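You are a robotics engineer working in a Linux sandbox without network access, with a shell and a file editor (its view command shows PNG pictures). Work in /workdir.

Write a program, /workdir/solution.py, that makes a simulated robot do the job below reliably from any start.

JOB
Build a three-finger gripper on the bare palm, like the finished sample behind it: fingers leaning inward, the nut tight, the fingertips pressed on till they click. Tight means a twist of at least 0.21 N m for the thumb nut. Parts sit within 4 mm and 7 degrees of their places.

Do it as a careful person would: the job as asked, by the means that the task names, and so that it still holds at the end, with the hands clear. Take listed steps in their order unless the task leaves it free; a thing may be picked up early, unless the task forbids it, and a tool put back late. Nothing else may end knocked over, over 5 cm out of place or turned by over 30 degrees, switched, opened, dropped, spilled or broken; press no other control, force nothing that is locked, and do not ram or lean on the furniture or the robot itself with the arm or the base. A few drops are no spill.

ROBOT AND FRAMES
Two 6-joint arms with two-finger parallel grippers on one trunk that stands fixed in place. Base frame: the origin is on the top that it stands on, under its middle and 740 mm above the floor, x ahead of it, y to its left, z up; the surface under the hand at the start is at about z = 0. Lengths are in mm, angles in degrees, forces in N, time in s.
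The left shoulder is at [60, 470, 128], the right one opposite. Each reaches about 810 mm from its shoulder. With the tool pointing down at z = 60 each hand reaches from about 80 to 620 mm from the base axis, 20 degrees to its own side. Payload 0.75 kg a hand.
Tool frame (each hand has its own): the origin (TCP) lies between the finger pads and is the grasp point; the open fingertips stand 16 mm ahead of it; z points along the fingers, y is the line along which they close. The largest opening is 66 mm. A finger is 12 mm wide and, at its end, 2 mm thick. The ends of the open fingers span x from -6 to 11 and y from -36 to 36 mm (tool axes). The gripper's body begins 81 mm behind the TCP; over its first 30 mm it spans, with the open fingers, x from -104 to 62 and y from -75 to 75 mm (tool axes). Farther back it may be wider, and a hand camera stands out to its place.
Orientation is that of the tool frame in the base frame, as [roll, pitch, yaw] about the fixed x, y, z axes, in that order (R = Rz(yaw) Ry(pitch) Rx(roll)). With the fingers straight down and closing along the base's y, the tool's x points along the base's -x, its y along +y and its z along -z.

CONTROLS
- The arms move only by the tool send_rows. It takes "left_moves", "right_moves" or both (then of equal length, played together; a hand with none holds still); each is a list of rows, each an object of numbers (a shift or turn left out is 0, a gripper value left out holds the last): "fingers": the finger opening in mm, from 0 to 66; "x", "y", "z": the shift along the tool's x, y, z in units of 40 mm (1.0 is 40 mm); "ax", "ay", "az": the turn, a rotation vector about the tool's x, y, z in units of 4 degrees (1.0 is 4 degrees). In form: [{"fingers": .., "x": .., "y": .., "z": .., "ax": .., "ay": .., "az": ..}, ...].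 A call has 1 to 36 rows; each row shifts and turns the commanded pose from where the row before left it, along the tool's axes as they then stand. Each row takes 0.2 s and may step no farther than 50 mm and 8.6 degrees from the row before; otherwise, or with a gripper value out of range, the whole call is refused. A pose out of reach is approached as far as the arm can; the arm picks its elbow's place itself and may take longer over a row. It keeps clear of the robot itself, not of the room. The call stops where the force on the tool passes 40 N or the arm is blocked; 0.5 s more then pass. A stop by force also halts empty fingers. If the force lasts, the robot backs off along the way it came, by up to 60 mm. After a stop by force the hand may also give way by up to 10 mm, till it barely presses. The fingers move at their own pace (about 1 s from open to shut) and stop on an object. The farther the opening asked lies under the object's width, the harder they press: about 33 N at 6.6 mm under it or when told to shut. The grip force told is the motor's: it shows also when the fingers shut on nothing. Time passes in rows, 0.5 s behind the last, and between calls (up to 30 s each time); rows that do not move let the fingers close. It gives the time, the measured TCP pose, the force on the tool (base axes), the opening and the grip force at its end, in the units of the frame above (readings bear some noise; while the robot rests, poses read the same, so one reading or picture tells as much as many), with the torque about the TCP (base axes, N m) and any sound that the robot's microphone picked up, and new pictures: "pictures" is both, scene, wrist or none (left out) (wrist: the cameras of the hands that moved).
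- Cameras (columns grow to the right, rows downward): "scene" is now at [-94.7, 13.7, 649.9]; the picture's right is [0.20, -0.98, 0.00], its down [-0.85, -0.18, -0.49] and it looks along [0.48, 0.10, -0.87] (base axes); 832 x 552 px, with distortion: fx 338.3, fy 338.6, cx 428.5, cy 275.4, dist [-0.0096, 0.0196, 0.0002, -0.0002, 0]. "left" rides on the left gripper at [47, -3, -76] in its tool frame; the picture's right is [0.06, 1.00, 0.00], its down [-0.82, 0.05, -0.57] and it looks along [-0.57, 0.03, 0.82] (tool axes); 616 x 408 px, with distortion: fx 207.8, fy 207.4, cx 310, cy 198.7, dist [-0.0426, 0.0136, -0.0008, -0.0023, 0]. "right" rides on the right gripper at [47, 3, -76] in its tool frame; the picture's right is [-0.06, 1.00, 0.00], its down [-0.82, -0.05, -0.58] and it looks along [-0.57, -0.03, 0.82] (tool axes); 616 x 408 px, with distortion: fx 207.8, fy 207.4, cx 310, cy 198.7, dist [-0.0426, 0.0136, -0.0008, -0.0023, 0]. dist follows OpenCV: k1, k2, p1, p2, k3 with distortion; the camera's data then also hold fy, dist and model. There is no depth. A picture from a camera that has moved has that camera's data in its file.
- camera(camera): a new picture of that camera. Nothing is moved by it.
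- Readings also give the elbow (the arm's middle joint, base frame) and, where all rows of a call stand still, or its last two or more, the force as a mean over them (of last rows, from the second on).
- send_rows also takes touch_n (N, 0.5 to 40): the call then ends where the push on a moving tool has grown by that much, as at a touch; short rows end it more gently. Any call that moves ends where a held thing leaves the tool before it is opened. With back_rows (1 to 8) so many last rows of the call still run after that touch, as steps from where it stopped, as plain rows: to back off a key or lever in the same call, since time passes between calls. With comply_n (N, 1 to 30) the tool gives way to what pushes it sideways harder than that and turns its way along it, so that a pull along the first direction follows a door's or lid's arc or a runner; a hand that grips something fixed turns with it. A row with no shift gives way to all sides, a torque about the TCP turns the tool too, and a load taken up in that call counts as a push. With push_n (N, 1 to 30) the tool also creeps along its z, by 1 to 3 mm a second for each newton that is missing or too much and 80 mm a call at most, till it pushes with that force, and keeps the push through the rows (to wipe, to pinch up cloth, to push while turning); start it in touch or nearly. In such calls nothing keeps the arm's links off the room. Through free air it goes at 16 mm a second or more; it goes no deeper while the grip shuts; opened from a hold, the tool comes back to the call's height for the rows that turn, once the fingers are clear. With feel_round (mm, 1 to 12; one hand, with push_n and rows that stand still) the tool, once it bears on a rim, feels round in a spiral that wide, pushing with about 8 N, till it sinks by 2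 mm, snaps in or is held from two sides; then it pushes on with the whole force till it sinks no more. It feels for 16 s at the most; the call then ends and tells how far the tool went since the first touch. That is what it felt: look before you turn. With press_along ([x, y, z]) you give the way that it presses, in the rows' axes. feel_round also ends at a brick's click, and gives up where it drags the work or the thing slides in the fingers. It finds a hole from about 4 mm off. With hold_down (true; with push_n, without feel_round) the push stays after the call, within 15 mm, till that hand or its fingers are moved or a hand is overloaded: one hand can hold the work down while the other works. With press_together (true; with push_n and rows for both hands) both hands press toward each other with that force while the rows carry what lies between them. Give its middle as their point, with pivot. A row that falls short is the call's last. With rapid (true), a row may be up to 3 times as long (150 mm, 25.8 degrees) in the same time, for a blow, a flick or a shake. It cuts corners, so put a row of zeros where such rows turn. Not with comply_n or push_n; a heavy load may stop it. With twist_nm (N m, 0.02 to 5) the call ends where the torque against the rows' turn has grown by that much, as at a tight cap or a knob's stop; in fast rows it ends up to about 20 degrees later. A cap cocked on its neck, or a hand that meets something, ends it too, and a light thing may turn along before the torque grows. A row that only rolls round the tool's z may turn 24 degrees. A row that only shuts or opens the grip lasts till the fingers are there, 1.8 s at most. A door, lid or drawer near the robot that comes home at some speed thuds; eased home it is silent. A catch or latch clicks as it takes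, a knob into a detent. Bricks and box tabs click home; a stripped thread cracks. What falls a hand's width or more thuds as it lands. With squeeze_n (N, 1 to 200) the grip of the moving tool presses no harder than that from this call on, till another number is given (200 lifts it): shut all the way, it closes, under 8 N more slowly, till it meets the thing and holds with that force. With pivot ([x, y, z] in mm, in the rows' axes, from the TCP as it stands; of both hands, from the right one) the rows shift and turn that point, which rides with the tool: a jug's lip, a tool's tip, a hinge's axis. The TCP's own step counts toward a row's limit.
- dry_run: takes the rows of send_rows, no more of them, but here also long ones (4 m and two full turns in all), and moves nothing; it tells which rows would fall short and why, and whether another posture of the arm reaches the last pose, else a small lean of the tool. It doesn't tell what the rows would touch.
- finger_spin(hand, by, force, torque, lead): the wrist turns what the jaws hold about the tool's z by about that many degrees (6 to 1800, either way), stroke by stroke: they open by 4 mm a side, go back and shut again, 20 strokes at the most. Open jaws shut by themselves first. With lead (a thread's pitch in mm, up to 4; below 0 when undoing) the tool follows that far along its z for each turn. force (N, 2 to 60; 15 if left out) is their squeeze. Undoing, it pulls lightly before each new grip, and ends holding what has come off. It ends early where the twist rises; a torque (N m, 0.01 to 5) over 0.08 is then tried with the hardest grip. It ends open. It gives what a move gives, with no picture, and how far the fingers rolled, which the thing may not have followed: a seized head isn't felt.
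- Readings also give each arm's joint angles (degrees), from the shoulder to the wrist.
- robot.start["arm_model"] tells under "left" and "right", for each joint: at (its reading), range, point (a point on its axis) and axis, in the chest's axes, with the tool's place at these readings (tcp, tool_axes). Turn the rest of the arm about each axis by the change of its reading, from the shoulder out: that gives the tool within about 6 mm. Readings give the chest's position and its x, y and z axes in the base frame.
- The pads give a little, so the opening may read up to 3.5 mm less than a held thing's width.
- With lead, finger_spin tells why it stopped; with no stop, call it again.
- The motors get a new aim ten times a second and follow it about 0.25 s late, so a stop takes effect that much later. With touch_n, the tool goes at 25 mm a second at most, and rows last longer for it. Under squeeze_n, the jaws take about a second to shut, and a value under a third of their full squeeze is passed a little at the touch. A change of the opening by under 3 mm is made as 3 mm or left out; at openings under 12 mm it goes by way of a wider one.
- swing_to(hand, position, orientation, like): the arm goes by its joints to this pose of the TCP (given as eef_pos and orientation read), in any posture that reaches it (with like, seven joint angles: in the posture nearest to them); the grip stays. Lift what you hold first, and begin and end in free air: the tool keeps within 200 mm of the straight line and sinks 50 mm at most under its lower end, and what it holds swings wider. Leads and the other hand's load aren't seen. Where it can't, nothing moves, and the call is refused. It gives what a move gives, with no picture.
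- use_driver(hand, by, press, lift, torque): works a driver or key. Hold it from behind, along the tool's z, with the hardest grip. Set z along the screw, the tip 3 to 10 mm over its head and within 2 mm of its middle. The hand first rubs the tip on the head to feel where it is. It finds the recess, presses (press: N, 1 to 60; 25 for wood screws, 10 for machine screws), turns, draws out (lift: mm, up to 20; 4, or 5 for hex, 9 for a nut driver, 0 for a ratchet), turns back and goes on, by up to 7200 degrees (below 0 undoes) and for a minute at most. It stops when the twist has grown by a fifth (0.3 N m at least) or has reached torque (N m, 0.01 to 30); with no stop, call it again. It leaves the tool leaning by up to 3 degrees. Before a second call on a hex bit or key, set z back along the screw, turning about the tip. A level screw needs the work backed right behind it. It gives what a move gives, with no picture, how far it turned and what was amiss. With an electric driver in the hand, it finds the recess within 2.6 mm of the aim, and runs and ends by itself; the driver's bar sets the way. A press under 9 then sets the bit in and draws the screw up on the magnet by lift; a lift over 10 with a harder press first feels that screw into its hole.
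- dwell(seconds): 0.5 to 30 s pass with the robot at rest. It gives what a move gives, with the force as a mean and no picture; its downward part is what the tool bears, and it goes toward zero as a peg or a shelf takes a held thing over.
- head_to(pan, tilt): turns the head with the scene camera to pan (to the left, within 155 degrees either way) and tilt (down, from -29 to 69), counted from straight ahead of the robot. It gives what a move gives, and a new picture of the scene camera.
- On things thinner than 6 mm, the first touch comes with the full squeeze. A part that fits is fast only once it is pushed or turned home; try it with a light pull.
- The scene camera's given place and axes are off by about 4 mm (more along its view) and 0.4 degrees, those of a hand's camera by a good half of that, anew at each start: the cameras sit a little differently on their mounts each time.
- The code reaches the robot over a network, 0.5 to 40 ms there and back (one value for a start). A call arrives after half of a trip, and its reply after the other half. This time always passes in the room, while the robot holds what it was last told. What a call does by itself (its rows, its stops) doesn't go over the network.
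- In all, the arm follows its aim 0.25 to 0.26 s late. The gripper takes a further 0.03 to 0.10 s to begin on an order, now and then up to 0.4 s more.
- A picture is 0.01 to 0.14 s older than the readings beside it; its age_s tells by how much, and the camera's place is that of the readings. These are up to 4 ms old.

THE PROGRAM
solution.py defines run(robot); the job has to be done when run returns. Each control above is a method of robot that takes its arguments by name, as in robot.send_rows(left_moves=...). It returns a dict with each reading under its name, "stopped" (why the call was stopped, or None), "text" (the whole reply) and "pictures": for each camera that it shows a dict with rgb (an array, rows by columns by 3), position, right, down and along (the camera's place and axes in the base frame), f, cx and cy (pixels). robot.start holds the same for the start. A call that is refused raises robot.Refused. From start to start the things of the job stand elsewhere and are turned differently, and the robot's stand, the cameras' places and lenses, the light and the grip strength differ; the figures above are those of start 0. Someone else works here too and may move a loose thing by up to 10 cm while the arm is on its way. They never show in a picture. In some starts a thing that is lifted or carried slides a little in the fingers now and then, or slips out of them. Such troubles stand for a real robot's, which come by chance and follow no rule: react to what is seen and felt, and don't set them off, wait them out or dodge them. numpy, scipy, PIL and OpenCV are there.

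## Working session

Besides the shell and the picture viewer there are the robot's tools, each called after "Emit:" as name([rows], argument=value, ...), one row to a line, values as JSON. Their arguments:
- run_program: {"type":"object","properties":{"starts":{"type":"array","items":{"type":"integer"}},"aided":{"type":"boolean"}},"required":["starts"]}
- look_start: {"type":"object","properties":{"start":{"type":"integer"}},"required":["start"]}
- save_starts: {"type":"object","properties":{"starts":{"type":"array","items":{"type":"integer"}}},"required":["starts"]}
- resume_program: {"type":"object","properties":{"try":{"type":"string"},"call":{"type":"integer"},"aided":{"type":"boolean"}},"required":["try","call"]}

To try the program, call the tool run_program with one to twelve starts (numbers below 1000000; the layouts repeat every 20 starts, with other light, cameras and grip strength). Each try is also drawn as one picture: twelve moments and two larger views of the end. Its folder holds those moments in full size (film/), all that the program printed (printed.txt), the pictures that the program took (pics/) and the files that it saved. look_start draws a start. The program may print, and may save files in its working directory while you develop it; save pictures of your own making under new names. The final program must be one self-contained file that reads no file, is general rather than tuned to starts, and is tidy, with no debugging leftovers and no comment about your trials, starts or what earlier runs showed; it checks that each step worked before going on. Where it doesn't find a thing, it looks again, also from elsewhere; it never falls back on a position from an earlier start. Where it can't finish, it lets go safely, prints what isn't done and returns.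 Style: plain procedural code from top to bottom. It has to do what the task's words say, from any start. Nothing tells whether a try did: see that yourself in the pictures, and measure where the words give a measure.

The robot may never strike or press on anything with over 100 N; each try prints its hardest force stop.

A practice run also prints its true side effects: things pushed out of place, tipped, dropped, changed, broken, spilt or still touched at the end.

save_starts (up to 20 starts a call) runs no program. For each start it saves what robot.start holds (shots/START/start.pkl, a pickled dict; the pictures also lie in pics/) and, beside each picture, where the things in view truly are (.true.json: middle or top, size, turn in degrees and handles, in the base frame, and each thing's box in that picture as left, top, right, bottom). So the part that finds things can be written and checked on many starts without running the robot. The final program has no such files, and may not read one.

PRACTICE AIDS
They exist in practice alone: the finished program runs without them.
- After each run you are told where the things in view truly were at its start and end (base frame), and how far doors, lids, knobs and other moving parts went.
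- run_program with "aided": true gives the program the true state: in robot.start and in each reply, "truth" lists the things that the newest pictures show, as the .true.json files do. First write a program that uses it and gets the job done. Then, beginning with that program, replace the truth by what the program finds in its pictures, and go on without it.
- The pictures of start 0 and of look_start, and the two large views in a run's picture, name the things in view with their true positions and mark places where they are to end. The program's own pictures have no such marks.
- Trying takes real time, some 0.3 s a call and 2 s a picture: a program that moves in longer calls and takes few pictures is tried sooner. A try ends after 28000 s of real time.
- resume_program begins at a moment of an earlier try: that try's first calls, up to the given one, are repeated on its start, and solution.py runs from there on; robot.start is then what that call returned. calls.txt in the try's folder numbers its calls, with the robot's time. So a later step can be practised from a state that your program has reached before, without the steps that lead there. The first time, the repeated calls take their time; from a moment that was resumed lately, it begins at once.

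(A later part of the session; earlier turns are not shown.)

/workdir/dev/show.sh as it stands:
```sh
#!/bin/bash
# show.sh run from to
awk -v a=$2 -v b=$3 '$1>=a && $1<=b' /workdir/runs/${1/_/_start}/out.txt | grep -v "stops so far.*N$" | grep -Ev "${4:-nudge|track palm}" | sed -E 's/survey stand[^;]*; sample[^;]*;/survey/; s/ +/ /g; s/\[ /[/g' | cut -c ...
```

Emit:
run_program(starts=[195,196,197,198,199,200,201,202,203,204,205,206])

```text
start 195: the program ran to its end; ended at 805 s after 522 calls; force stops 0; side effects: none; picture: runs/033_start195/film.png
truly, at the start (base frame, mm): gripper palm middle [296.0, -32.0, 48.0], turned 37.0 degrees; clamp plate middle [62.0, 98.0, 11.0], turned -130.0 degrees; knuckle middle [245.0, 304.0, 19.0], turned 127.0 degrees; gripper finger middle [347.0, -202.0, 55.0], turned -52.0 degrees; knuckle middle [144.0, 96.0, 19.0], turned -16.0 degrees; gripper finger middle [381.0, -245.0, 55.0], turned -52.0 degrees; knuckle middle [302.0, 297.0, 19.0], turned 72.0 degrees; gripper finger middle [415.0, -289.0, 55.0], turned -52.0 degrees; thumb nut middle [283.0, 204.0, 8.0], turned 62.0 degrees; rubber fingertip middle [123.0, -78.0, 14.0], turned -82.0 degrees; rubber fingertip middle [274.0, -176.0, 14.0], turned -84.0 degrees; rubber fingertip middle [182.0, -204.0, 14.0], turned 95.0 degrees; finger holder middle [383.0, -248.0, 12.0], turned -52.0 degrees
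truly, at the end (base frame, mm): gripper palm middle [295.0, -34.0, 48.0], turned 35.0 degrees; clamp plate middle [295.0, -34.0, 69.0], turned -158.0 degrees; knuckle middle [272.0, -1.0, 65.0], turned 125.0 degrees; gripper finger middle [277.0, -75.0, 115.0], turned -115.0 degrees; knuckle middle [336.0, -30.0, 65.0], turned 5.0 degrees; gripper finger middle [340.0, -29.0, 115.0], turned 5.0 degrees; knuckle middle [279.0, -70.0, 65.0], turned -115.0 degrees; gripper finger middle [270.0, 3.0, 115.0], turned 125.0 degrees; thumb nut middle [295.0, -34.0, 87.0], turned 79.0 degrees; rubber fingertip middle [275.0, -4.0, 168.0], turned -61.0 degrees; rubber fingertip middle [332.0, -30.0, 168.0], turned -108.0 degrees; rubber fingertip middle [280.0, -67.0, 168.0], turned 102.0 degrees; finger holder middle [383.0, -248.0, 12.0], turned -52.0 degrees; safety goggles middle [590.0, -540.0, 37.0], turned -77.0 degrees; calculator middle [590.0, 540.0, 10.0], turned -91.0 degrees
The gripper is built.

start 196: the program ran to its end; ended at 1343 s after 748 calls; force stops 0; side effects: none; picture: runs/033_start196/film.png
truly, at the start (base frame, mm): gripper palm middle [333.0, -5.0, 48.0], turned -103.0 degrees; clamp plate middle [438.0, 190.0, 11.0], turned 42.0 degrees; knuckle middle [430.0, 287.0, 19.0], turned -157.0 degrees; gripper finger middle [391.0, -148.0, 55.0], turned -62.0 degrees; knuckle middle [497.0, 362.0, 19.0], turned 39.0 degrees; gripper finger middle [417.0, -196.0, 55.0], turned -62.0 degrees; knuckle middle [321.0, 258.0, 19.0], turned -164.0 degrees; gripper finger middle [443.0, -245.0, 55.0], turned -62.0 degrees; thumb nut middle [261.0, 151.0, 8.0], turned 144.0 degrees; rubber fingertip middle [222.0, -161.0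, 14.0], turned -55.0 degrees; rubber fingertip middle [303.0, -190.0, 14.0], turned -61.0 degrees; rubber fingertip middle [225.0, -280.0, 14.0], turned -112.0 degrees; finger holder middle [419.0, -199.0, 12.0], turned -62.0 degrees
truly, at the end (base frame, mm): gripper palm middle [332.0, -8.0, 48.0], turned -104.0 degrees; clamp plate middle [331.0, -8.0, 69.0], turned 14.0 degrees; knuckle middle [321.0, 31.0, 65.0], turned 106.0 degrees; gripper finger middle [301.0, -39.0, 115.0], turned -135.0 degrees; knuckle middle [371.0, -18.0, 65.0], turned -14.0 degrees; gripper finger middle [375.0, -19.0, 115.0], turned -14.0 degrees; knuckle middle [304.0, -36.0, 65.0], turned -134.0 degrees; gripper finger middle [320.0, 36.0, 115.0], turned 106.0 degrees; thumb nut middle [332.0, -8.0, 87.0], turned 156.0 degrees; rubber fingertip middle [306.0, -33.0, 168.0], turned -70.0 degrees; rubber fingertip middle [367.0, -17.0, 168.0], turned 0.0 degrees; rubber fingertip middle [322.0, 28.0, 168.0], turned -119.0 degrees; safety goggles middle [640.0, -540.0, 37.0], turned -77.0 degrees; finger holder middle [419.0, -199.0, 12.0], turned -62.0 degrees
Trouble: the left arm stopped in row 6 (left hand): the held thing left the tool; the commanded pose is now the measured one
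Trouble: the jaws shut to 0 mm on the tip
Trouble: the jaws shut to 0 mm on the tip
Trouble: the tip is not where it was seen
Trouble: the tip is not where it was seen
Trouble: the tip is not where it was seen
Trouble: the tip is not where it was seen
The gripper is built.

start 197: the program ran to its end; ended at 756 s after 493 calls; force stops 0; side effects: none; picture: runs/033_start197/film.png
truly, at the start (base frame, mm): gripper palm middle [269.0, -121.0, 48.0], turned -65.0 degrees; clamp plate middle [294.0, 171.0, 11.0], turned -63.0 degrees; knuckle middle [256.0, 61.0, 19.0], turned -59.0 degrees; gripper finger middle [393.0, -257.0, 55.0], turned -94.0 degrees; knuckle middle [421.0, -6.0, 19.0], turned -144.0 degrees; gripper finger middle [390.0, -312.0, 55.0], turned -94.0 degrees; knuckle middle [195.0, 20.0, 19.0], turned -115.0 degrees; gripper finger middle [386.0, -367.0, 55.0], turned -94.0 degrees; thumb nut middle [332.0, 36.0, 8.0], turned -25.0 degrees; rubber fingertip middle [323.0, -243.0, 14.0], turned -65.0 degrees; rubber fingertip middle [316.0, -292.0, 14.0], turned -91.0 degrees; rubber fingertip middle [95.0, -325.0, 14.0], turned -72.0 degrees; calculator middle [590.0, 440.0, 10.0], turned -91.0 degrees; finger holder middle [389.0, -316.0, 12.0], turned -94.0 degrees; safety goggles middle [590.0, -640.0, 37.0], turned -77.0 degrees
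truly, at the end (base frame, mm): gripper palm middle [269.0, -122.0, 48.0], turned -65.0 degrees; clamp plate middle [269.0, -121.0, 69.0], turned 0.0 degrees; knuckle middle [305.0, -105.0, 65.0], turned 25.0 degrees; gripper finger middle [264.0, -167.0, 115.0], turned -96.0 degrees; knuckle middle [236.0, -98.0, 65.0], turned 144.0 degrees; gripper finger middle [232.0, -95.0, 115.0], turned 144.0 degrees; knuckle middle [265.0, -162.0, 65.0], turned -96.0 degrees; gripper finger middle [309.0, -103.0, 115.0], turned 24.0 degrees; thumb nut middle [269.0, -122.0, 87.0], turned -48.0 degrees; rubber fingertip middle [265.0, -159.0, 168.0], turned -65.0 degrees; rubber fingertip middle [239.0, -100.0, 168.0], turned -51.0 degrees; rubber fingertip middle [301.0, -106.0, 168.0], turned -127.0 degrees; finger holder middle [389.0, -316.0, 12.0], turned -94.0 degrees; safety goggles middle [590.0, -640.0, 37.0], turned -77.0 degrees; calculator middle [590.0, 440.0, 10.0], turned -91.0 degrees
Trouble: the knuckle is not where it was seen
The gripper is built.

start 198: the program ran to its end; ended at 969 s after 692 calls; force stops 0; side effects: none; picture: runs/033_start198/film.png
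truly, at the start (base frame, mm): gripper palm middle [296.0, 60.0, 48.0], turned -80.0 degrees; clamp plate middle [343.0, 275.0, 11.0], turned 115.0 degrees; knuckle middle [117.0, 217.0, 19.0], turned 175.0 degrees; gripper finger middle [399.0, -83.0, 55.0], turned -88.0 degrees; knuckle middle [301.0, 361.0, 19.0], turned -38.0 degrees; gripper finger middle [400.0, -138.0, 55.0], turned -88.0 degrees; knuckle middle [161.0, 61.0, 19.0], turned 71.0 degrees; gripper finger middle [402.0, -193.0, 55.0], turned -88.0 degrees; thumb nut middle [379.0, 421.0, 8.0], turned -52.0 degrees; rubber fingertip middle [319.0, -72.0, 14.0], turned -124.0 degrees; rubber fingertip middle [328.0, -177.0, 14.0], turned -109.0 degrees; rubber fingertip middle [273.0, -63.0, 14.0], turned -62.0 degrees; finger holder middle [400.0, -142.0, 12.0], turned -88.0 degrees
truly, at the end (base frame, mm): gripper palm middle [296.0, 58.0, 48.0], turned -77.0 degrees; clamp plate middle [295.0, 57.0, 69.0], turned 68.0 degrees; knuckle middle [335.0, 66.0, 65.0], turned 12.0 degrees; gripper finger middle [339.0, 67.0, 115.0], turned 13.0 degrees; knuckle middle [284.0, 19.0, 65.0], turned -107.0 degrees; gripper finger middle [266.0, 91.0, 115.0], turned 134.0 degrees; knuckle middle [269.0, 87.0, 65.0], turned 133.0 degrees; gripper finger middle [282.0, 14.0, 115.0], turned -108.0 degrees; thumb nut middle [296.0, 58.0, 87.0], turned -127.0 degrees; rubber fingertip middle [285.0, 23.0, 168.0], turned -114.0 degrees; rubber fingertip middle [331.0, 65.0, 168.0], turned -141.0 degrees; rubber fingertip middle [271.0, 85.0, 168.0], turned -154.0 degrees; safety goggles middle [640.0, -440.0, 37.0], turned -77.0 degrees; finger holder middle [400.0, -142.0, 12.0], turned -88.0 degrees
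Trouble: the knuckle does not go in
Trouble: no grasp brings the nut to its place
The gripper is built.

start 199: the program ran to its end; ended at 869 s after 561 calls; force stops 0; side effects: none; picture: runs/033_start199/film.png
truly, at the start (base frame, mm): gripper palm middle [357.0, 111.0, 48.0], turned -87.0 degrees; clamp plate middle [351.0, 313.0, 11.0], turned 38.0 degrees; knuckle middle [127.0, 258.0, 19.0], turned 140.0 degrees; gripper finger middle [349.0, -76.0, 55.0], turned -62.0 degrees; knuckle middle [445.0, 268.0, 19.0], turned -67.0 degrees; gripper finger middle [375.0, -125.0, 55.0], turned -62.0 degrees; knuckle middle [217.0, 116.0, 19.0], turned 95.0 degrees; gripper finger middle [400.0, -174.0, 55.0], turned -62.0 degrees; thumb nut middle [278.0, 414.0, 8.0], turned -7.0 degrees; rubber fingertip middle [209.0, -33.0, 14.0], turned -72.0 degrees; rubber fingertip middle [192.0, -118.0, 14.0], turned -42.0 degrees; rubber fingertip middle [276.0, -213.0, 14.0], turned -105.0 degrees; finger holder middle [376.0, -128.0, 12.0], turned -62.0 degrees
truly, at the end (base frame, mm): gripper palm middle [373.0, 179.0, 48.0], turned -88.0 degrees; clamp plate middle [373.0, 179.0, 69.0], turned 41.0 degrees; knuckle middle [354.0, 144.0, 65.0], turned -118.0 degrees; gripper finger middle [418.0, 180.0, 115.0], turned 2.0 degrees; knuckle middle [413.0, 180.0, 65.0], turned 2.0 degrees; gripper finger middle [353.0, 140.0, 115.0], turned -118.0 degrees; knuckle middle [352.0, 213.0, 65.0], turned 123.0 degrees; gripper finger middle [350.0, 216.0, 115.0], turned 123.0 degrees; thumb nut middle [373.0, 179.0, 87.0], turned -39.0 degrees; rubber fingertip middle [356.0, 147.0, 168.0], turned -42.0 degrees; rubber fingertip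 middle [355.0, 209.0, 168.0], turned -26.0 degrees; rubber fingertip middle [409.0, 180.0, 168.0], turned -75.0 degrees; safety goggles middle [640.0, -440.0, 37.0], turned -77.0 degrees; finger holder middle [376.0, -128.0, 12.0], turned -63.0 degrees
Trouble: the palm is not where it was seen
Trouble: the nut had to be pushed clear
Trouble: the nut had to be pushed clear
The gripper is built.

start 200: the program ran to its end; ended at 782 s after 510 calls; force stops 0; side effects: none; picture: runs/033_start200/film.png
truly, at the start (base frame, mm): gripper palm middle [280.0, -63.0, 48.0], turned -68.0 degrees; clamp plate middle [207.0, 264.0, 11.0], turned 74.0 degrees; knuckle middle [124.0, 85.0, 19.0], turned -113.0 degrees; gripper finger middle [452.0, -229.0, 55.0], turned -67.0 degrees; knuckle middle [424.0, -93.0, 19.0], turned -142.0 degrees; gripper finger middle [474.0, -280.0, 55.0], turned -67.0 degrees; knuckle middle [437.0, 77.0, 19.0], turned -81.0 degrees; gripper finger middle [496.0, -330.0, 55.0], turned -67.0 degrees; thumb nut middle [348.0, 185.0, 8.0], turned -125.0 degrees; rubber fingertip middle [330.0, -201.0, 14.0], turned -76.0 degrees; rubber fingertip middle [319.0, -298.0, 14.0], turned 113.0 degrees; rubber fingertip middle [190.0, -228.0, 14.0], turned -124.0 degrees; finger holder middle [475.0, -283.0, 12.0], turned -67.0 degrees; safety goggles middle [640.0, -590.0, 37.0], turned -77.0 degrees
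truly, at the end (base frame, mm): gripper palm middle [279.0, -65.0, 48.0], turned -68.0 degrees; clamp plate middle [279.0, -65.0, 69.0], turned 5.0 degrees; knuckle middle [248.0, -40.0, 65.0], turned 142.0 degrees; gripper finger middle [273.0, -110.0, 115.0], turned -98.0 degrees; knuckle middle [274.0, -105.0, 65.0], turned -98.0 degrees; gripper finger middle [245.0, -37.0, 115.0], turned 142.0 degrees; knuckle middle [317.0, -50.0, 65.0], turned 22.0 degrees; gripper finger middle [321.0, -48.0, 115.0], turned 22.0 degrees; thumb nut middle [279.0, -65.0, 87.0], turned -163.0 degrees; rubber fingertip middle [274.0, -102.0, 168.0], turned -44.0 degrees; rubber fingertip middle [313.0, -52.0, 168.0], turned 104.0 degrees; rubber fingertip middle [251.0, -42.0, 168.0], turned -117.0 degrees; finger holder middle [473.0, -285.0, 12.0], turned -66.0 degrees; safety goggles middle [640.0, -590.0, 37.0], turned -77.0 degrees; calculator middle [640.0, 490.0, 10.0], turned -91.0 degrees
The gripper is built.

start 201: the program ran to its end; ended at 751 s after 494 calls; force stops 0; side effects: none; picture: runs/033_start201/film.png
truly, at the start (base frame, mm): gripper palm middle [241.0, -91.0, 48.0], turned 120.0 degrees; clamp plate middle [455.0, -58.0, 11.0], turned -71.0 degrees; knuckle middle [344.0, 163.0, 19.0], turned -106.0 degrees; gripper finger middle [334.0, -241.0, 55.0], turned -69.0 degrees; knuckle middle [433.0, 30.0, 19.0], turned 96.0 degrees; gripper finger middle [354.0, -293.0, 55.0], turned -69.0 degrees; knuckle middle [91.0, 102.0, 19.0], turned 15.0 degrees; gripper finger middle [373.0, -344.0, 55.0], turned -69.0 degrees; thumb nut middle [396.0, 145.0, 8.0], turned -7.0 degrees; rubber fingertip middle [176.0, -236.0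, 14.0], turned -77.0 degrees; rubber fingertip middle [196.0, -346.0, 14.0], turned -103.0 degrees; rubber fingertip middle [133.0, -321.0, 14.0], turned -84.0 degrees; finger holder middle [355.0, -296.0, 12.0], turned -69.0 degrees
truly, at the end (base frame, mm): gripper palm middle [241.0, -92.0, 48.0], turned 118.0 degrees; clamp plate middle [241.0, -93.0, 69.0], turned -60.0 degrees; knuckle middle [206.0, -111.0, 65.0], turned -152.0 degrees; gripper finger middle [202.0, -113.0, 115.0], turned -152.0 degrees; knuckle middle [242.0, -52.0, 65.0], turned 88.0 degrees; gripper finger middle [279.0, -115.0, 115.0], turned -32.0 degrees; knuckle middle [275.0, -113.0, 65.0], turned -31.0 degrees; gripper finger middle [242.0, -47.0, 115.0], turned 88.0 degrees; thumb nut middle [241.0, -92.0, 87.0], turned -69.0 degrees; rubber fingertip middle [272.0, -111.0, 168.0], turned -79.0 degrees; rubber fingertip middle [242.0, -56.0, 168.0], turned -60.0 degrees; rubber fingertip middle [210.0, -109.0, 168.0], turned -42.0 degrees; finger holder middle [355.0, -297.0, 12.0], turned -69.0 degrees; safety goggles middle [640.0, -640.0, 37.0], turned -77.0 degrees
The gripper is built.

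start 202: the program ran to its end; ended at 799 s after 501 calls; force stops 0; side effects: none; picture: runs/033_start202/film.png
truly, at the start (base frame, mm): gripper palm middle [269.0, -64.0, 48.0], turned -94.0 degrees; clamp plate middle [436.0, 101.0, 11.0], turned 141.0 degrees; knuckle middle [429.0, 182.0, 19.0], turned -47.0 degrees; gripper finger middle [489.0, -68.0, 55.0], turned -87.0 degrees; knuckle middle [388.0, 9.0, 19.0], turned -123.0 degrees; gripper finger middle [492.0, -123.0, 55.0], turned -87.0 degrees; knuckle middle [268.0, 321.0, 19.0], turned -96.0 degrees; gripper finger middle [495.0, -178.0, 55.0], turned -87.0 degrees; thumb nut middle [329.0, 127.0, 8.0], turned -44.0 degrees; rubber fingertip middle [134.0, -132.0, 14.0], turned 37.0 degrees; rubber fingertip middle [201.0, -240.0, 14.0], turned 15.0 degrees; rubber fingertip middle [137.0, -274.0, 14.0], turned -90.0 degrees; finger holder middle [492.0, -127.0, 12.0], turned -87.0 degrees
truly, at the end (base frame, mm): gripper palm middle [268.0, -64.0, 48.0], turned -94.0 degrees; clamp plate middle [268.0, -64.0, 69.0], turned 123.0 degrees; knuckle middle [308.0, -67.0, 65.0], turned -5.0 degrees; gripper finger middle [313.0, -67.0, 115.0], turned -5.0 degrees; knuckle middle [246.0, -97.0, 65.0], turned -124.0 degrees; gripper finger middle [249.0, -23.0, 115.0], turned 116.0 degrees; knuckle middle [251.0, -28.0, 65.0], turned 116.0 degrees; gripper finger middle [243.0, -101.0, 115.0], turned -123.0 degrees; thumb nut middle [268.0, -64.0, 87.0], turned -83.0 degrees; rubber fingertip middle [248.0, -94.0, 168.0], turned 18.0 degrees; rubber fingertip middle [304.0, -66.0, 168.0], turned 24.0 degrees; rubber fingertip middle [253.0, -31.0, 168.0], turned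 119.0 degrees; safety goggles middle [640.0, -540.0, 37.0], turned -77.0 degrees
Trouble: the right arm stopped in row 10 (right hand): the held thing left the tool; the commanded pose is now the measured one
The gripper is built.

start 203: the program ran to its end; ended at 707 s after 459 calls; force stops 0; side effects: none; picture: runs/033_start203/film.png
truly, at the start (base frame, mm): gripper palm middle [278.0, -44.0, 48.0], turned 151.0 degrees; clamp plate middle [305.0, 119.0, 11.0], turned -151.0 degrees; knuckle middle [432.0, 97.0, 19.0], turned 28.0 degrees; gripper finger middle [390.0, -191.0, 55.0], turned -76.0 degrees; knuckle middle [444.0, 19.0, 19.0], turned 25.0 degrees; gripper finger middle [403.0, -245.0, 55.0], turned -76.0 degrees; knuckle middle [341.0, 335.0, 19.0], turned -72.0 degrees; gripper finger middle [416.0, -298.0, 55.0], turned -76.0 degrees; thumb nut middle [213.0, 122.0, 8.0], turned 84.0 degrees; rubber fingertip middle [142.0, -103.0, 14.0], turned -67.0 degrees; rubber fingertip middle [274.0, -207.0, 14.0], turned -107.0 degrees; rubber fingertip middle [104.0, -301.0, 14.0], turned -65.0 degrees; finger holder middle [404.0, -248.0, 12.0], turned -76.0 degrees
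truly, at the end (base frame, mm): gripper palm middle [278.0, -46.0, 48.0], turned 149.0 degrees; clamp plate middle [277.0, -46.0, 69.0], turned -147.0 degrees; knuckle middle [259.0, -10.0, 65.0], turned 119.0 degrees; gripper finger middle [254.0, -84.0, 115.0], turned -122.0 degrees; knuckle middle [318.0, -47.0, 65.0], turned -1.0 degrees; gripper finger middle [322.0, -47.0, 115.0], turned -1.0 degrees; knuckle middle [257.0, -80.0, 65.0], turned -121.0 degrees; gripper finger middle [257.0, -6.0, 115.0], turned 119.0 degrees; thumb nut middle [278.0, -46.0, 87.0], turned 52.0 degrees; rubber fingertip middle [259.0, -77.0, 168.0], turned -84.0 degrees; rubber fingertip middle [314.0, -47.0, 168.0], turned -79.0 degrees; rubber fingertip middle [261.0, -14.0, 168.0], turned -96.0 degrees; safety goggles middle [590.0, -540.0, 37.0], turned -77.0 degrees; finger holder middle [402.0, -249.0, 12.0], turned -76.0 degrees; calculator middle [590.0, 540.0, 10.0], turned -91.0 degrees
The gripper is built.

start 204: the program ran to its end; ended at 805 s after 504 calls; force stops 0; side effects: none; picture: runs/033_start204/film.png
truly, at the start (base frame, mm): gripper palm middle [162.0, -58.0, 48.0], turned -171.0 degrees; clamp plate middle [387.0, -45.0, 11.0], turned 26.0 degrees; knuckle middle [298.0, -136.0, 19.0], turned -172.0 degrees; gripper finger middle [363.0, -229.0, 55.0], turned -112.0 degrees; knuckle middle [118.0, 220.0, 19.0], turned 83.0 degrees; gripper finger middle [342.0, -280.0, 55.0], turned -112.0 degrees; knuckle middle [357.0, 229.0, 19.0], turned -2.0 degrees; gripper finger middle [321.0, -331.0, 55.0], turned -112.0 degrees; thumb nut middle [264.0, 116.0, 8.0], turned -85.0 degrees; rubber fingertip middle [32.0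, -103.0, 14.0], turned -10.0 degrees; rubber fingertip middle [100.0, -181.0, 14.0], turned -1.0 degrees; rubber fingertip middle [90.0, -241.0, 14.0], turned -127.0 degrees; finger holder middle [341.0, -283.0, 12.0], turned -112.0 degrees
truly, at the end (base frame, mm): gripper palm middle [235.0, -5.0, 48.0], turned 180.0 degrees; clamp plate middle [236.0, -5.0, 69.0], turned 44.0 degrees; knuckle middle [201.0, 15.0, 65.0], turned 150.0 degrees; gripper finger middle [235.0, -49.0, 115.0], turned -91.0 degrees; knuckle middle [235.0, -45.0, 65.0], turned -91.0 degrees; gripper finger middle [197.0, 18.0, 115.0], turned 150.0 degrees; knuckle middle [270.0, 15.0, 65.0], turned 30.0 degrees; gripper finger middle [275.0, 17.0, 115.0], turned 29.0 degrees; thumb nut middle [235.0, -5.0, 87.0], turned -117.0 degrees; rubber fingertip middle [205.0, 13.0, 168.0], turned -85.0 degrees; rubber fingertip middle [267.0, 13.0, 168.0], turned -120.0 degrees; rubber fingertip middle [236.0, -41.0, 168.0], turned -126.0 degrees; finger holder middle [340.0, -284.0, 12.0], turned -112.0 degrees; safety goggles middle [540.0, -590.0, 37.0], turned -77.0 degrees; calculator middle [540.0, 490.0, 10.0], turned -91.0 degrees
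Trouble: the palm is not where it was seen
The gripper is built.

start 205: the program ran to its end; ended at 779 s after 506 calls; force stops 0; side effects: none; picture: runs/033_start205/film.png
truly, at the start (base frame, mm): gripper palm middle [349.0, -89.0, 48.0], turned -71.0 degrees; clamp plate middle [391.0, 120.0, 11.0], turned 6.0 degrees; knuckle middle [432.0, 230.0, 19.0], turned -119.0 degrees; gripper finger middle [378.0, -247.0, 55.0], turned -88.0 degrees; knuckle middle [245.0, 48.0, 19.0], turned 120.0 degrees; gripper finger middle [381.0, -302.0, 55.0], turned -88.0 degrees; knuckle middle [496.0, 236.0, 19.0], turned 135.0 degrees; gripper finger middle [383.0, -357.0, 55.0], turned -88.0 degrees; thumb nut middle [465.0, 160.0, 8.0], turned -75.0 degrees; rubber fingertip middle [156.0, -156.0, 14.0], turned -112.0 degrees; rubber fingertip middle [147.0, -215.0, 14.0], turned 132.0 degrees; rubber fingertip middle [154.0, -301.0, 14.0], turned -78.0 degrees; finger holder middle [381.0, -305.0, 12.0], turned -88.0 degrees
truly, at the end (base frame, mm): gripper palm middle [348.0, -89.0, 48.0], turned -71.0 degrees; clamp plate middle [348.0, -88.0, 69.0], turned -42.0 degrees; knuckle middle [340.0, -129.0, 65.0], turned -101.0 degrees; gripper finger middle [339.0, -133.0, 115.0], turned -102.0 degrees; knuckle middle [318.0, -63.0, 65.0], turned 139.0 degrees; gripper finger middle [315.0, -60.0, 115.0], turned 139.0 degrees; knuckle middle [386.0, -76.0, 65.0], turned 19.0 degrees; gripper finger middle [391.0, -74.0, 115.0], turned 18.0 degrees; thumb nut middle [348.0, -89.0, 87.0], turned -163.0 degrees; rubber fingertip middle [341.0, -125.0, 168.0], turned -109.0 degrees; rubber fingertip middle [321.0, -65.0, 168.0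], turned 108.0 degrees; rubber fingertip middle [383.0, -77.0, 168.0], turned 151.0 degrees; finger holder middle [379.0, -306.0, 12.0], turned -87.0 degrees; safety goggles middle [640.0, -590.0, 37.0], turned -77.0 degrees; calculator middle [640.0, 490.0, 10.0], turned -91.0 degrees
The gripper is built.

start 206: the program ran to its end; ended at 943 s after 565 calls; force stops 0; side effects: none; picture: runs/033_start206/film.png
truly, at the start (base frame, mm): gripper palm middle [166.0, -17.0, 48.0], turned -69.0 degrees; clamp plate middle [-103.0, 290.0, 11.0], turned 152.0 degrees; knuckle middle [38.0, -176.0, 19.0], turned -122.0 degrees; gripper finger middle [318.0, -156.0, 9.0], turned 70.0 degrees; knuckle middle [323.0, -38.0, 19.0], turned -147.0 degrees; gripper finger middle [285.0, -258.0, 55.0], turned -118.0 degrees; knuckle middle [315.0, 277.0, 19.0], turned -138.0 degrees; gripper finger middle [260.0, -307.0, 55.0], turned -118.0 degrees; thumb nut middle [81.0, 227.0, 8.0], turned -161.0 degrees; rubber fingertip middle [31.0, -104.0, 14.0], turned -125.0 degrees; rubber fingertip middle [105.0, -136.0, 14.0], turned 121.0 degrees; rubber fingertip middle [76.0, -255.0, 14.0], turned -35.0 degrees; finger holder middle [284.0, -261.0, 12.0], turned -118.0 degrees
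truly, at the end (base frame, mm): gripper palm middle [166.0, -17.0, 48.0], turned -70.0 degrees; clamp plate middle [166.0, -18.0, 69.0], turned -145.0 degrees; knuckle middle [159.0, -56.0, 65.0], turned -100.0 degrees; gripper finger middle [158.0, -61.0, 115.0], turned -100.0 degrees; knuckle middle [135.0, 9.0, 65.0], turned 140.0 degrees; gripper finger middle [131.0, 12.0, 115.0], turned 140.0 degrees; knuckle middle [204.0, -3.0, 65.0], turned 20.0 degrees; gripper finger middle [208.0, -1.0, 115.0], turned 20.0 degrees; thumb nut middle [166.0, -17.0, 87.0], turned 140.0 degrees; rubber fingertip middle [200.0, -4.0, 168.0], turned 13.0 degrees; rubber fingertip middle [138.0, 7.0, 168.0], turned 95.0 degrees; rubber fingertip middle [159.0, -52.0, 168.0], turned -45.0 degrees; safety goggles middle [490.0, -540.0, 37.0], turned -77.0 degrees; finger holder middle [283.0, -262.0, 12.0], turned -118.0 degrees; calculator middle [490.0, 540.0, 10.0], turned -91.0 degrees
Trouble: the right arm stopped in row 8 (right hand): the held thing left the tool; the commanded pose is now the measured one
The gripper is built.
```

```bash
cd /workdir; python3 dev/sum.py runs/033_start* | cut -c1-260; grep -h "pushed" runs/033_*/out.txt | cut -c1-60 | awk '{printf "%s | ", $0} END {print ""}' | sed 's/  */ /g' | cut -c1-3000
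```

```text
== runs/033_start195
; 29 knuckle l p0  | OK; 54 knuckle r p-15  | OK; 81 knuckle l p-15  | OK; 111 plate r p15  | 0(15N) OK; 143 nut l p15  | OK h7.79 s s s h4.82 s s s h2.2 s s ~0.22 ~0.28 ~0.31 ~0.27 ~0.20 ~0.15 ~0.22 ~0.30 s h0.83 ~0.23 ~0.21 ~0.15 ~0.14 ~0.22 ~0.36 T h0.76
; 329 finger r p0  | OK; 357 finger r p0  | 2/0.9(16N) OK; 387 finger r p0  | OK; 414 tip r p0  | snap 0(15N); 447 tip l p15  | 4/1.4(13N) snap -1/0.9(14N)
; 478 tip r p15  | snap -1(14N) [510 inspect]
522 END real 1063s clock 805.5
== runs/033_start196
; 29 knuckle l p0  | | -2(15N) OK; 71 knuckle l p-15  | OK; 99 knuckle l p-15  !!112 send : the left arm stopped in row 6 (left hand): the held t; 117 knuckle l p15  | OK
; 144 plate l p15  | 2(18N) OK; 174 nut l p15  | OK h8.33 s s s h6.87 s s h5.14 s s s h1.5 ~0.35 ~0.39 ~0.35 T h0.85; 325 finger r p0  | OK; 352 finger r p-15  | OK
; 382 finger r p-15  | OK; 410 tip r p0  | snap 1(14N) [445 press_home] !!455 seize : the jaws shut to 0 mm on the tip [459 examine]; 462 tip r p15  | snap
; 494 tip r p0  | [521 press_home] !!533 seize : the jaws shut to 0 mm on the tip [537 examine] [540 examine] !!544 first_look : the tip is not where it was seen [549 examine] [552 examine] !!556 first_look : the tip is not where it was seen [561 inspect] [570
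; 573 finger l p105 RELAY 87>90  [594 examine]; 598 finger r p45 90>1  | 1/0.9(16N) OK !!627 plan : nothing [627 examine]; 631 tip r p105 RELAY 94>90  !!636 pick : the tip is not where it was seen [642 examine] !!645 first_look : the tip is not where it was se
; 681 tip r p120 RELAY 92>90  [703 examine]; 706 tip r p45 90>0  | snap -3/0.8(13N) [737 inspect]
748 END real 1632s clock 1343.3
== runs/033_start197
; 30 knuckle r p0  | -2/1.1(19N) OK; 57 knuckle r p0  !!60 first_look : the knuckle is not where it was seen; 66 knuckle r p15  | OK; 96 knuckle r p15  | 1(21N) OK
; 122 plate l p30  | 1/0.8(14N) OK; 153 nut r p15  | OK h7.51 s s s h4.99 s s s h2.25 s s ~0.22 ~0.31 ~0.35 ~0.36 T h0.88; 308 finger r p0  | -1/1.1(17N) OK
; 334 finger r p0  | 3/1.1(16N) OK; 361 finger r p0  | OK; 386 tip r p0  | snap -1(14N); 416 tip r p0  | snap; 451 tip r p0  | snap [481 inspect]
493 END real 1010s clock 755.8
== runs/033_start198
; 29 knuckle l p0  | 11(14N) | 11(16N) | 10(14N) 10(14N) 10(14N) | | | 11/1.3(14N) 11/1.4(14N) 11/1.5(12N) !!111 mount : the knuckle does not go in; 116 knuckle l p0  | 11/1.2(12N) | 11/1.0(15N) 11/1.0(13N) 11/1.0(12N) 11/1.0(13N) | 11(12N) | -1/1.3(16N) OK
; 169 knuckle l p0  | OK; 194 knuckle l p0  | OK; 225 plate l p0  | 1(16N) OK; 257 nut l p0  !!260 approach : replan !!260 plan : nothing [260 shove] !!260 shove : no grasp brings the nut to its place
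; 265 nut l p0  !!268 approach : replan; 268 nut l p0  | OK h7.42 s s s h4.91 s s s h1.87 s ~0.22 ~0.29 ~0.38 ~0.39 T h0.71; 422 finger r p15  | 0(14N) OK
; 450 finger l p0  | OK; 477 finger r p15  | OK; 508 finger l p0  | OK; 537 finger r p15  | OK; 565 tip r p15  | 4/1.4(14N) 4(16N) 3(16N) 3(16N) 3(16N) 3(20N) 3(19N) 3(22N) [601 press_home] -0/2.3(14N) snap -4(13N)
; 617 tip l p0  | 2/1.1(14N) snap -2(15N); 644 tip r p30  | snap 0(14N) [679 inspect]
692 END real 1247s clock 969.1
== runs/033_start199
 !!8 calibrate : the palm is not where it was seen; 37 knuckle l p0  | 10(14N) OK; 63 knuckle l p0  | 0(18N) OK; 89 knuckle l p0  | -0(13N) OK; 114 plate l p0  | 1(19N) OK
; 144 nut l p0  !!147 approach : replan !!147 plan : nothing [147 shove] !!152 shove : the nut had to be pushed clear; 157 nut l p0  !!160 approach : replan !!160 plan : nothing [160 shove] !!165 shove : the nut had to be pushed clear
; 170 nut l p0  | OK h8.15 s s s h4.65 s s s h2.29 s ~0.21 ~0.21 ~0.28 ~0.32 ~0.36 T h1.06; 327 finger l p-15  | 0(12N) OK; 354 finger r p45  | OK; 385 finger l p0  | OK
; 413 finger r p45  | OK; 444 tip l p0  | 3(14N) snap -1(15N); 473 tip l p15  | snap; 499 tip r p0 RELAY ; 517 tip l p0  | snap [549 inspect]
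561 END real 1169s clock 869.1
== runs/033_start200
; 29 knuckle r p0  | OK; 56 knuckle r p0  | 12/1.3(14N) 12/1.3(14N) | 0(16N) OK; 99 knuckle l p0 RELAY ; 118 knuckle r p0  | OK; 149 plate l p15  | OK; 181 nut l p15  | OK h8.77 s s s h5.61 s s s h3.13 s ~0.16 ~0.25 ~0.30 ~0.39 T h0.91
; 316 finger r p0  | OK; 343 finger r p0  | OK; 371 finger r p0  | 3/1.4(17N) OK; 403 tip r p0  !!406 approach : replan; 406 tip r p0  | snap; 437 tip r p0  | snap
; 468 tip r p0  | snap [499 inspect]
510 END real 1039s clock 781.6
== runs/033_start201
; 28 knuckle l p15  | OK; 55 knuckle l p-15  | OK; 82 knuckle r p-15  | 0(12N) OK; 108 plate r p15  | 1(18N) OK; 138 nut l p15  | OK h8.29 s s s h5.78 s s s h2.79 s s ~0.14 ~0.27 ~0.27 s h1.44 ~0.16 ~0.14 ~0.19 ~0.39 T h1.38
; 317 finger r p0  | 2(16N) OK; 345 finger r p0  | 1(19N) OK; 373 finger r p0  | OK; 399 tip r p0  | 3/2.0(13N) snap -1(13N); 426 tip r p0  | 3/1.2(13N) snap -1(13N)
; 457 tip r p0  | 4/1.4(14N) snap -0(14N) [483 inspect]
494 END real 1054s clock 750.5
== runs/033_start202
; 29 knuckle l p0  | 1(13N) OK; 61 knuckle r p15  | OK; 89 knuckle l p15  | OK; 117 plate l p15  | OK; 147 nut l p15  | OK h7.27 s s s h5.07 s s s h2.26 s ~0.15 ~0.15 ~0.22 ~0.28 ~0.36 ~0.40 T h0.49
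; 293 finger r p0  | -1(16N) OK; 319 finger r p0  | 2/0.9(16N) OK; 348 finger r p15  | 1(14N) OK; 377 tip r p0  | 3(12N) snap; 406 tip r p0  | 3/0.8(13N) snap -1(20N)
; 438 tip r p0  !!452 send : the right arm stopped in row 10 (right hand): the hel [457 examine]; 460 tip r p45 90>1  | 1/1.0(12N) snap [490 inspect]
501 END real 1064s clock 799.0
== runs/033_start203
; 29 knuckle l p0  | OK; 55 knuckle l p15  | OK; 82 knuckle l p-15  | OK; 108 plate l p15  | 0(12N) OK; 137 nut r p15  | OK h8.97 s s s h5.33 s s s h3.14 s ~0.22 ~0.33 ~0.35 ~0.41 T h1.23
; 272 finger r p0  | 1(12N) OK; 297 finger r p0  | OK; 325 finger r p0  | 2(14N) OK; 353 tip r p0  | 4(12N) snap -0(12N); 384 tip r p0  | snap; 416 tip r p0  | snap [447 inspect]
459 END real 997s clock 707.4
== runs/033_start204
 !!14 calibrate : the palm is not where it was seen; 43 knuckle r p0  | OK; 69 knuckle l p0  | OK; 93 knuckle l p0  | OK; 122 plate r p0  | 1(15N) OK; 155 nut l p0  | OK h8.18 s s s h5.35 s s s h3.35 s s ~0.18 ~0.20 ~0.21 ~0.16 ~0.19 ~0.29 ~0.33 ~0.41 T h0.75
; 312 finger r p0  | -0/1.2(19N) OK; 341 finger r p0  | OK; 368 finger r p-15  | 2/2.0(15N) OK; 399 tip r p0  | snap; 433 tip r p15  | snap; 459 tip r p15  | 4/0.8(12N) snap [493 inspect]
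504 END real 1051s clock 805.5
== runs/033_start205
; 29 knuckle r p0  | OK; 55 knuckle l p30  | 1(14N) OK; 89 knuckle l p0 RELAY ; 107 knuckle r p0  | 0(15N) OK; 135 plate l p30  | 1(15N) OK; 169 nut l p30  | OK h8.11 s s s h6.14 s s s h2.87 s ~0.26 ~0.29 ~0.38 T h1.02
; 313 finger r p0  | 0(16N) OK; 339 finger r p0  | OK; 366 finger r p0  | 3/0.9(15N) OK; 399 tip r p0  | snap; 432 tip r p0  | snap; 462 tip r p15  | snap -0(14N) [495 inspect]
506 END real 1061s clock 778.6
== runs/033_start206
; 29 knuckle r p0  !!32 approach : replan; 32 knuckle r p0  | OK; 61 knuckle r p0  | | 0(13N) OK; 101 knuckle l p0  | OK; 131 plate l p0  | 2(17N) OK; 160 nut l p0  !!163 approach : replan
; 163 nut l p0  | OK h8.02 s s s h6.24 s s s h2.37 s s s h1.0 ~0.29 ~0.35 ~0.33 T h0.67 [334 examine]; 337 finger r p105 RELAY 90>90  !!347 send : the right arm stopped in row 8 (right hand): the held [352 examine]
; 355 finger r p105 RELAY 90>90  [374 examine]; 377 finger r p45 90>1  | 2/1.1(19N) OK; 406 finger r p0  | OK; 433 finger r p0  | OK; 462 tip r p0  | snap
; 489 tip r p0  | snap; 524 tip r p0  | snap [554 inspect]
565 END real 1298s clock 942.7
444 pushed [0.21 0.17 0. ] 15.3 rim 7.0 | 475 pushed [-0.13 -0.93 -0.59] 13.8 rim 7.0 | 507 pushed [ 0.46 0.25 -0.96] 14.3 rim 7.0 | 442 pushed [-0.23 0.51 0.54] 13.8 rim 7.0 | 491 pushed [0.2 1.27 0.1 ] 7.7 rim 7.0 | 518 pushed [-1.2 -1.21 -7.8 ] 0.6 rim 7.0 | 675 pushed [ 0.03 -0.11 2.15] 24.6 rim inf | 734 pushed [ 0.43 0.69 -2.94] 12.9 rim 7.0 | 413 pushed [ 0.27 0.6 -0.77] 14.0 rim 7.0 | 438 pushed [0.69 1.65 8.01] 11.2 rim 7.0 | 448 pushed [-0.11 -0.26 -0.58] 7.6 rim 7.14 | 478 pushed [-0.59 -0.97 -0.04] 11.3 rim 7.0 | 598 pushed [0.06 0.41 2.51] 22.5 rim 7.0 | 614 pushed [ 0.03 -0.16 -4.1 ] 12.6 rim inf | 641 pushed [ 0.14 -0.16 -1.7 ] 14.6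 rim 7.0 | 676 pushed [0.01 0.3 0.41] 13.5 rim 7.0 | 152 TROUBLE in shove : the nut had to be pushed clear | 165 TROUBLE in shove : the nut had to be pushed clear | 470 pushed [ 0.39 -0.44 -0.89] 15.3 rim 7.0 | 496 pushed [-0.09 -0.2 -0.1 ] 11.3 rim 7.0 | 546 pushed [-0.93 1.11 -1.93] 9.4 rim 7.0 | 434 pushed [ 0.07 -0.42 -0.29] 10.7 rim 7.0 | 465 pushed [-0.3 -0.15 -0.77] 7.5 rim 7.0 | 496 pushed [ 0.1 0.66 -0.76] 11.1 rim 7.0 | 423 pushed [-0.12 0.29 -0.83] 13.3 rim 7.0 | 454 pushed [ 0.1 -0.4 -0.78] 12.9 rim 7.0 | 480 pushed [ 0.47 -0.26 -0.43] 14.0 rim 7.0 | 403 pushed [ 0.58 -0.08 -0.69] 11.6 rim 7.0 | 435 pushed [ 0.45 0.65 -1.03] 19.6 rim 7.0 | 487 pushed [ 0.41 -0.72 -2.28] 8.0 rim 7.0 | 381 pushed [-0.47 -0.54 -0.21] 12.3 rim 7.0 | 413 pushed [-0.61 -1.31 -1.13] 8.4 rim 7.0 | 444 pushed [-0.23 0.82 0.86] 8.1 rim 7.0 | 430 pushed [ 0.15 -0.13 -0.47] 10.0 rim 7.0 | 456 pushed [-0.62 0.21 0.73] 7.4 rim 7.0 | 490 pushed [ 0.38 -0.99 0.22] 9.4 rim 7.0 | 429 pushed [-0.35 0.07 -0.08] 9.1 rim 7.0 | 459 pushed [0.54 0.14 0.72] 6.0 rim 7.0 | 492 pushed [ 0.02 0.48 -0.33] 13.5 rim 7.0 | 486 pushed [ 0.4 -0.37 -0.11] 9.1 rim 7.0 | 521 pushed [ 0.33 -0.18 -0.98] 8.4 rim 7.0 | 551 pushed [-0.02 0.33 -0.77] 7.7 rim 7.0 | 
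```

```bash
cd /workdir; grep -n "TROUBLE\|>> " runs/033_start196/out.txt | cut -c1-170 | head -30; cp -r src dev/keep/src_run033
```

```text
113:112     >> send_rows {} heard: thud | stopped in row 6 (left hand): the held thing left the tool; the commanded pose is now the measured one
114:112  TROUBLE in send : the left arm stopped in row 6 (left hand): the held thing left the tool; the commanded pose is now the measured one
394:441     >> send_rows {} heard: snap
405:455  TROUBLE in seize : the jaws shut to 0 mm on the tip
435:490     >> send_rows {} heard: snap
475:533  TROUBLE in seize : the jaws shut to 0 mm on the tip
483:544  TROUBLE in first_look : the tip is not where it was seen
491:556  TROUBLE in first_look : the tip is not where it was seen
562:627 TROUBLE in plan : nothing
571:636  TROUBLE in pick : the tip is not where it was seen
577:645  TROUBLE in first_look : the tip is not where it was seen
665:733     >> send_rows {} heard: snap
```

```bash
cd /workdir; dev/show.sh 033_196 430 460 "xxx" 170; dev/show.sh 033_196 503 545 "xxx" 200; H=300 python3 dev/pic.py 033_196:f445 033_196:f449 033_196:f513 033_196:f521 
```

```text
430 lower 16 at [-0.56 -1.52 12.34] rot [0.09 0.19 -0.01] F [2.2 5.8 2.3]
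431 grip share 1.00 amt 31 change [-0.01 -0.01 0.05] vs plan [-0.81 -0.07 -3.34 -0.86 1.01 0.01] open 20.3
431 track palm share 0.91 amt 182 cover 0.70 [-0.05 -0.18 -0.19 -0.16 0. 0.32]
432 lower 12 at [-0.58 1.19 11.72] rot [-0.76 0.34 -0.09] F [4.3 6.1 2.2]
433 lower 10.7 at [0.41 0.43 11.67] rot [-0.63 0.62 -0.07] F [1.4 1.9 -1.3]
434 lower 8.7 at [0.05 -0.65 9.9 ] rot [-0.35 0.49 -0.06] F [1.7 2.5 1.1]
435 lower 6.9 at [-0.32 -0.9 8.77] rot [-0.49 0.63 -0.03] F [3.4 5.6 4.7]
436 lower 5.8 at [-0.09 0.07 6.75] rot [-0.68 0.69 0.38] F [1.8 1.4 4.7]
437 lower 2.8 at [-0.37 -0.27 6.72] rot [-0.27 0.42 0.06] F [-1.9 -4.5 0.4]
438 lower 2.7 at [-0.07 0.3 6.54] rot [-0.2 0.36 -0.15] F [-2. -4.1 3. ]
439 lower 2.5 at [0.05 -0.25 5.92] rot [-0.05 0.5 0.26] F [0.1 0.6 6.7]
440 lower 1.9 at [0.01 0.06 5.04] rot [-0.04 0.36 0.26] F [-0.2 -0.5 9.8]
441 >> send_rows {} heard: snap
441 lower 1.0 at [-0.23 0.51 0.54] rot [-0.12 -0.14 -0.14] F [0. 1.8 13.8]
442 pushed [-0.23 0.51 0.54] 13.8 rim 7.0
442 let_go
445 track palm share 0.71 amt 304 cover 0.60 [-0.23 -0.38 0.2 -0.41 0.03 -0.33]
445 seatfit tip share 0.31 cover 0.27 [-0.35 -0.04 10.12 0.49 0.08 -0. ] False
445 LEFT TIP fast False push 13.8 click True []
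445 press_home
448 track palm share 0.69 amt 445 cover 0.55 [1.35 -0.01 -0.33 0. -0.65 -0.02]
451 nudge [-1.07 1.94 -4.83] -> [0.09 0.58 0.97 -0.17 -0.03 0.14] F [3. 4.5 0.9]
452 nudge [-0.77 1.48 -3.87] -> [-0.48 0.2 0.3 -0.03 0.53 0.04] F [2.3 4.1 1.4]
455 TROUBLE in seize : the jaws shut to 0 mm on the tip
455 back_off
459 survey palm 331 -8 105/1; plate* 330 -7 105/1; knuckle* 297 -42 -135/1; knuckle* 318 39 105/1; nut* 330 -7 105/1; holder 416 -198 117/0; finger* 318 39 105/1; finger*
459 examine
503 seized right pitch 0 y [-0.7 0.71 0. ] was [0. 0. 1.] open 19.5
505 grip share 1.00 amt 28 change [-1.37 -1.22 0.94] vs plan [-1.77 -0.13 -1.82 -0.04 0.88 0. ] open 19.5
505 mount
506 line_up
507 grip share 0.93 amt 26 change [0.02 -0.09 0.4 ] vs plan [-1.77 -0.16 -1.9 -0.14 1.28 0. ] open 19.5
507 track palm share 0.80 amt 193 cover 0.64 [0.24 0.07 -0.3 -0.01 -0.14 -0.87]
510 lower 20.9 at [-0.51 0.34 20.06] rot [-0.44 0.25 -0.25] F [2.2 4. 0.6]
511 lower 16 at [-0.05 -1.78 14.31] rot [-0.01 -0.03 -0.02] F [3.9 6.5 2.1]
512 grip share 0.96 amt 27 change [-0.05 0.05 -0.06] vs plan [-1.82 -0.19 -1.85 -0.21 1.22 0. ] open 19.5
512 track palm share 0.77 amt 174 cover 0.63 [0.33 0.47 -0.55 0.34 -0.07 -0.34]
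513 lower 12 at [0.34 -1.44 14.47] rot [0.03 -0.2 0.17] F [3.1 6.1 0.5]
514 lower 11 at [-0.69 0.08 11.09] rot [-0.55 -0.35 -0.22] F [2.5 5.5 1.5]
515 lower 8.1 at [-0.82 -0.23 7.2 ] rot [-0.47 -0.42 0.01] F [2.8 5.9 0.6]
516 lower 4.2 at [-0.47 -1.31 0.93] rot [-0.05 0. 0.1 ] F [3.7 6.5 1.3]
517 lower -3.1 at [-1.2 -1.21 -7.8 ] rot [-0.04 0.15 0.18] F [2.5 5. 0.6]
518 pushed [-1.2 -1.21 -7.8 ] 0.6 rim 7.0
518 let_go
521 track palm share 0.65 amt 268 cover 0.59 [-0.08 -0.35 0.55 -0.16 0.04 -0.07]
521 seatfit tip share 0.40 cover 0.39 [0.51 -0.94 8.81 0.55 -0.58 -0.02] False
521 LEFT TIP fast False push 0.6 click False []
521 press_home
524 track palm share 0.69 amt 434 cover 0.57 [0.5 0.68 -0.37 0.21 -0.09 0.72]
527 nudge [-1.18 0.43 -8.46] -> [0.48 -0.63 2.81 0.16 0.04 -0.24] F [1. 0.8 1.4]
528 nudge [-0.37 0.37 -2.01] -> [0.38 -0.33 2.9 0.38 -0.58 -0.17] F [0. 1.1 2.1]
529 nudge [0.38 -0.33 2.9 ] -> [0.27 -0.1 3.81 0.59 -0.5 -0.19] F [-1.7 -3. -0.4]
530 nudge [0.27 -0.1 3.81] -> [-0.21 0.06 0.01 0.74 -0.5 -0.05] F [-2.6 -4.8 -2.4]
533 TROUBLE in seize : the jaws shut to 0 mm on the tip
533 back_off
537 survey palm 331 -7 105/1; plate* 330 -7 105/1; knuckle* 296 -42 -135/1; knuckle* 318 39 105/0; nut* 330 -7 105/1; holder 416 -198 117/0; finger* 318 39 105/0; finger* 378 -19 -15/0; finger* 296 -4
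537 examine
540 track tip share 0.71 amt 20 cover 0.00 [-2.37 2.49 -2.02 -2.23 1.69 2.94]
540 first tip share 0.93 [346. -63. 68.] tilt 91
540 examine
544 track tip share 0.45 amt 16 cover 0.00 [31.71 6.46 5.02 2.64 -2. 23.59]
544 TROUBLE in first_look : the tip is not where it was seen
544 back_off
```

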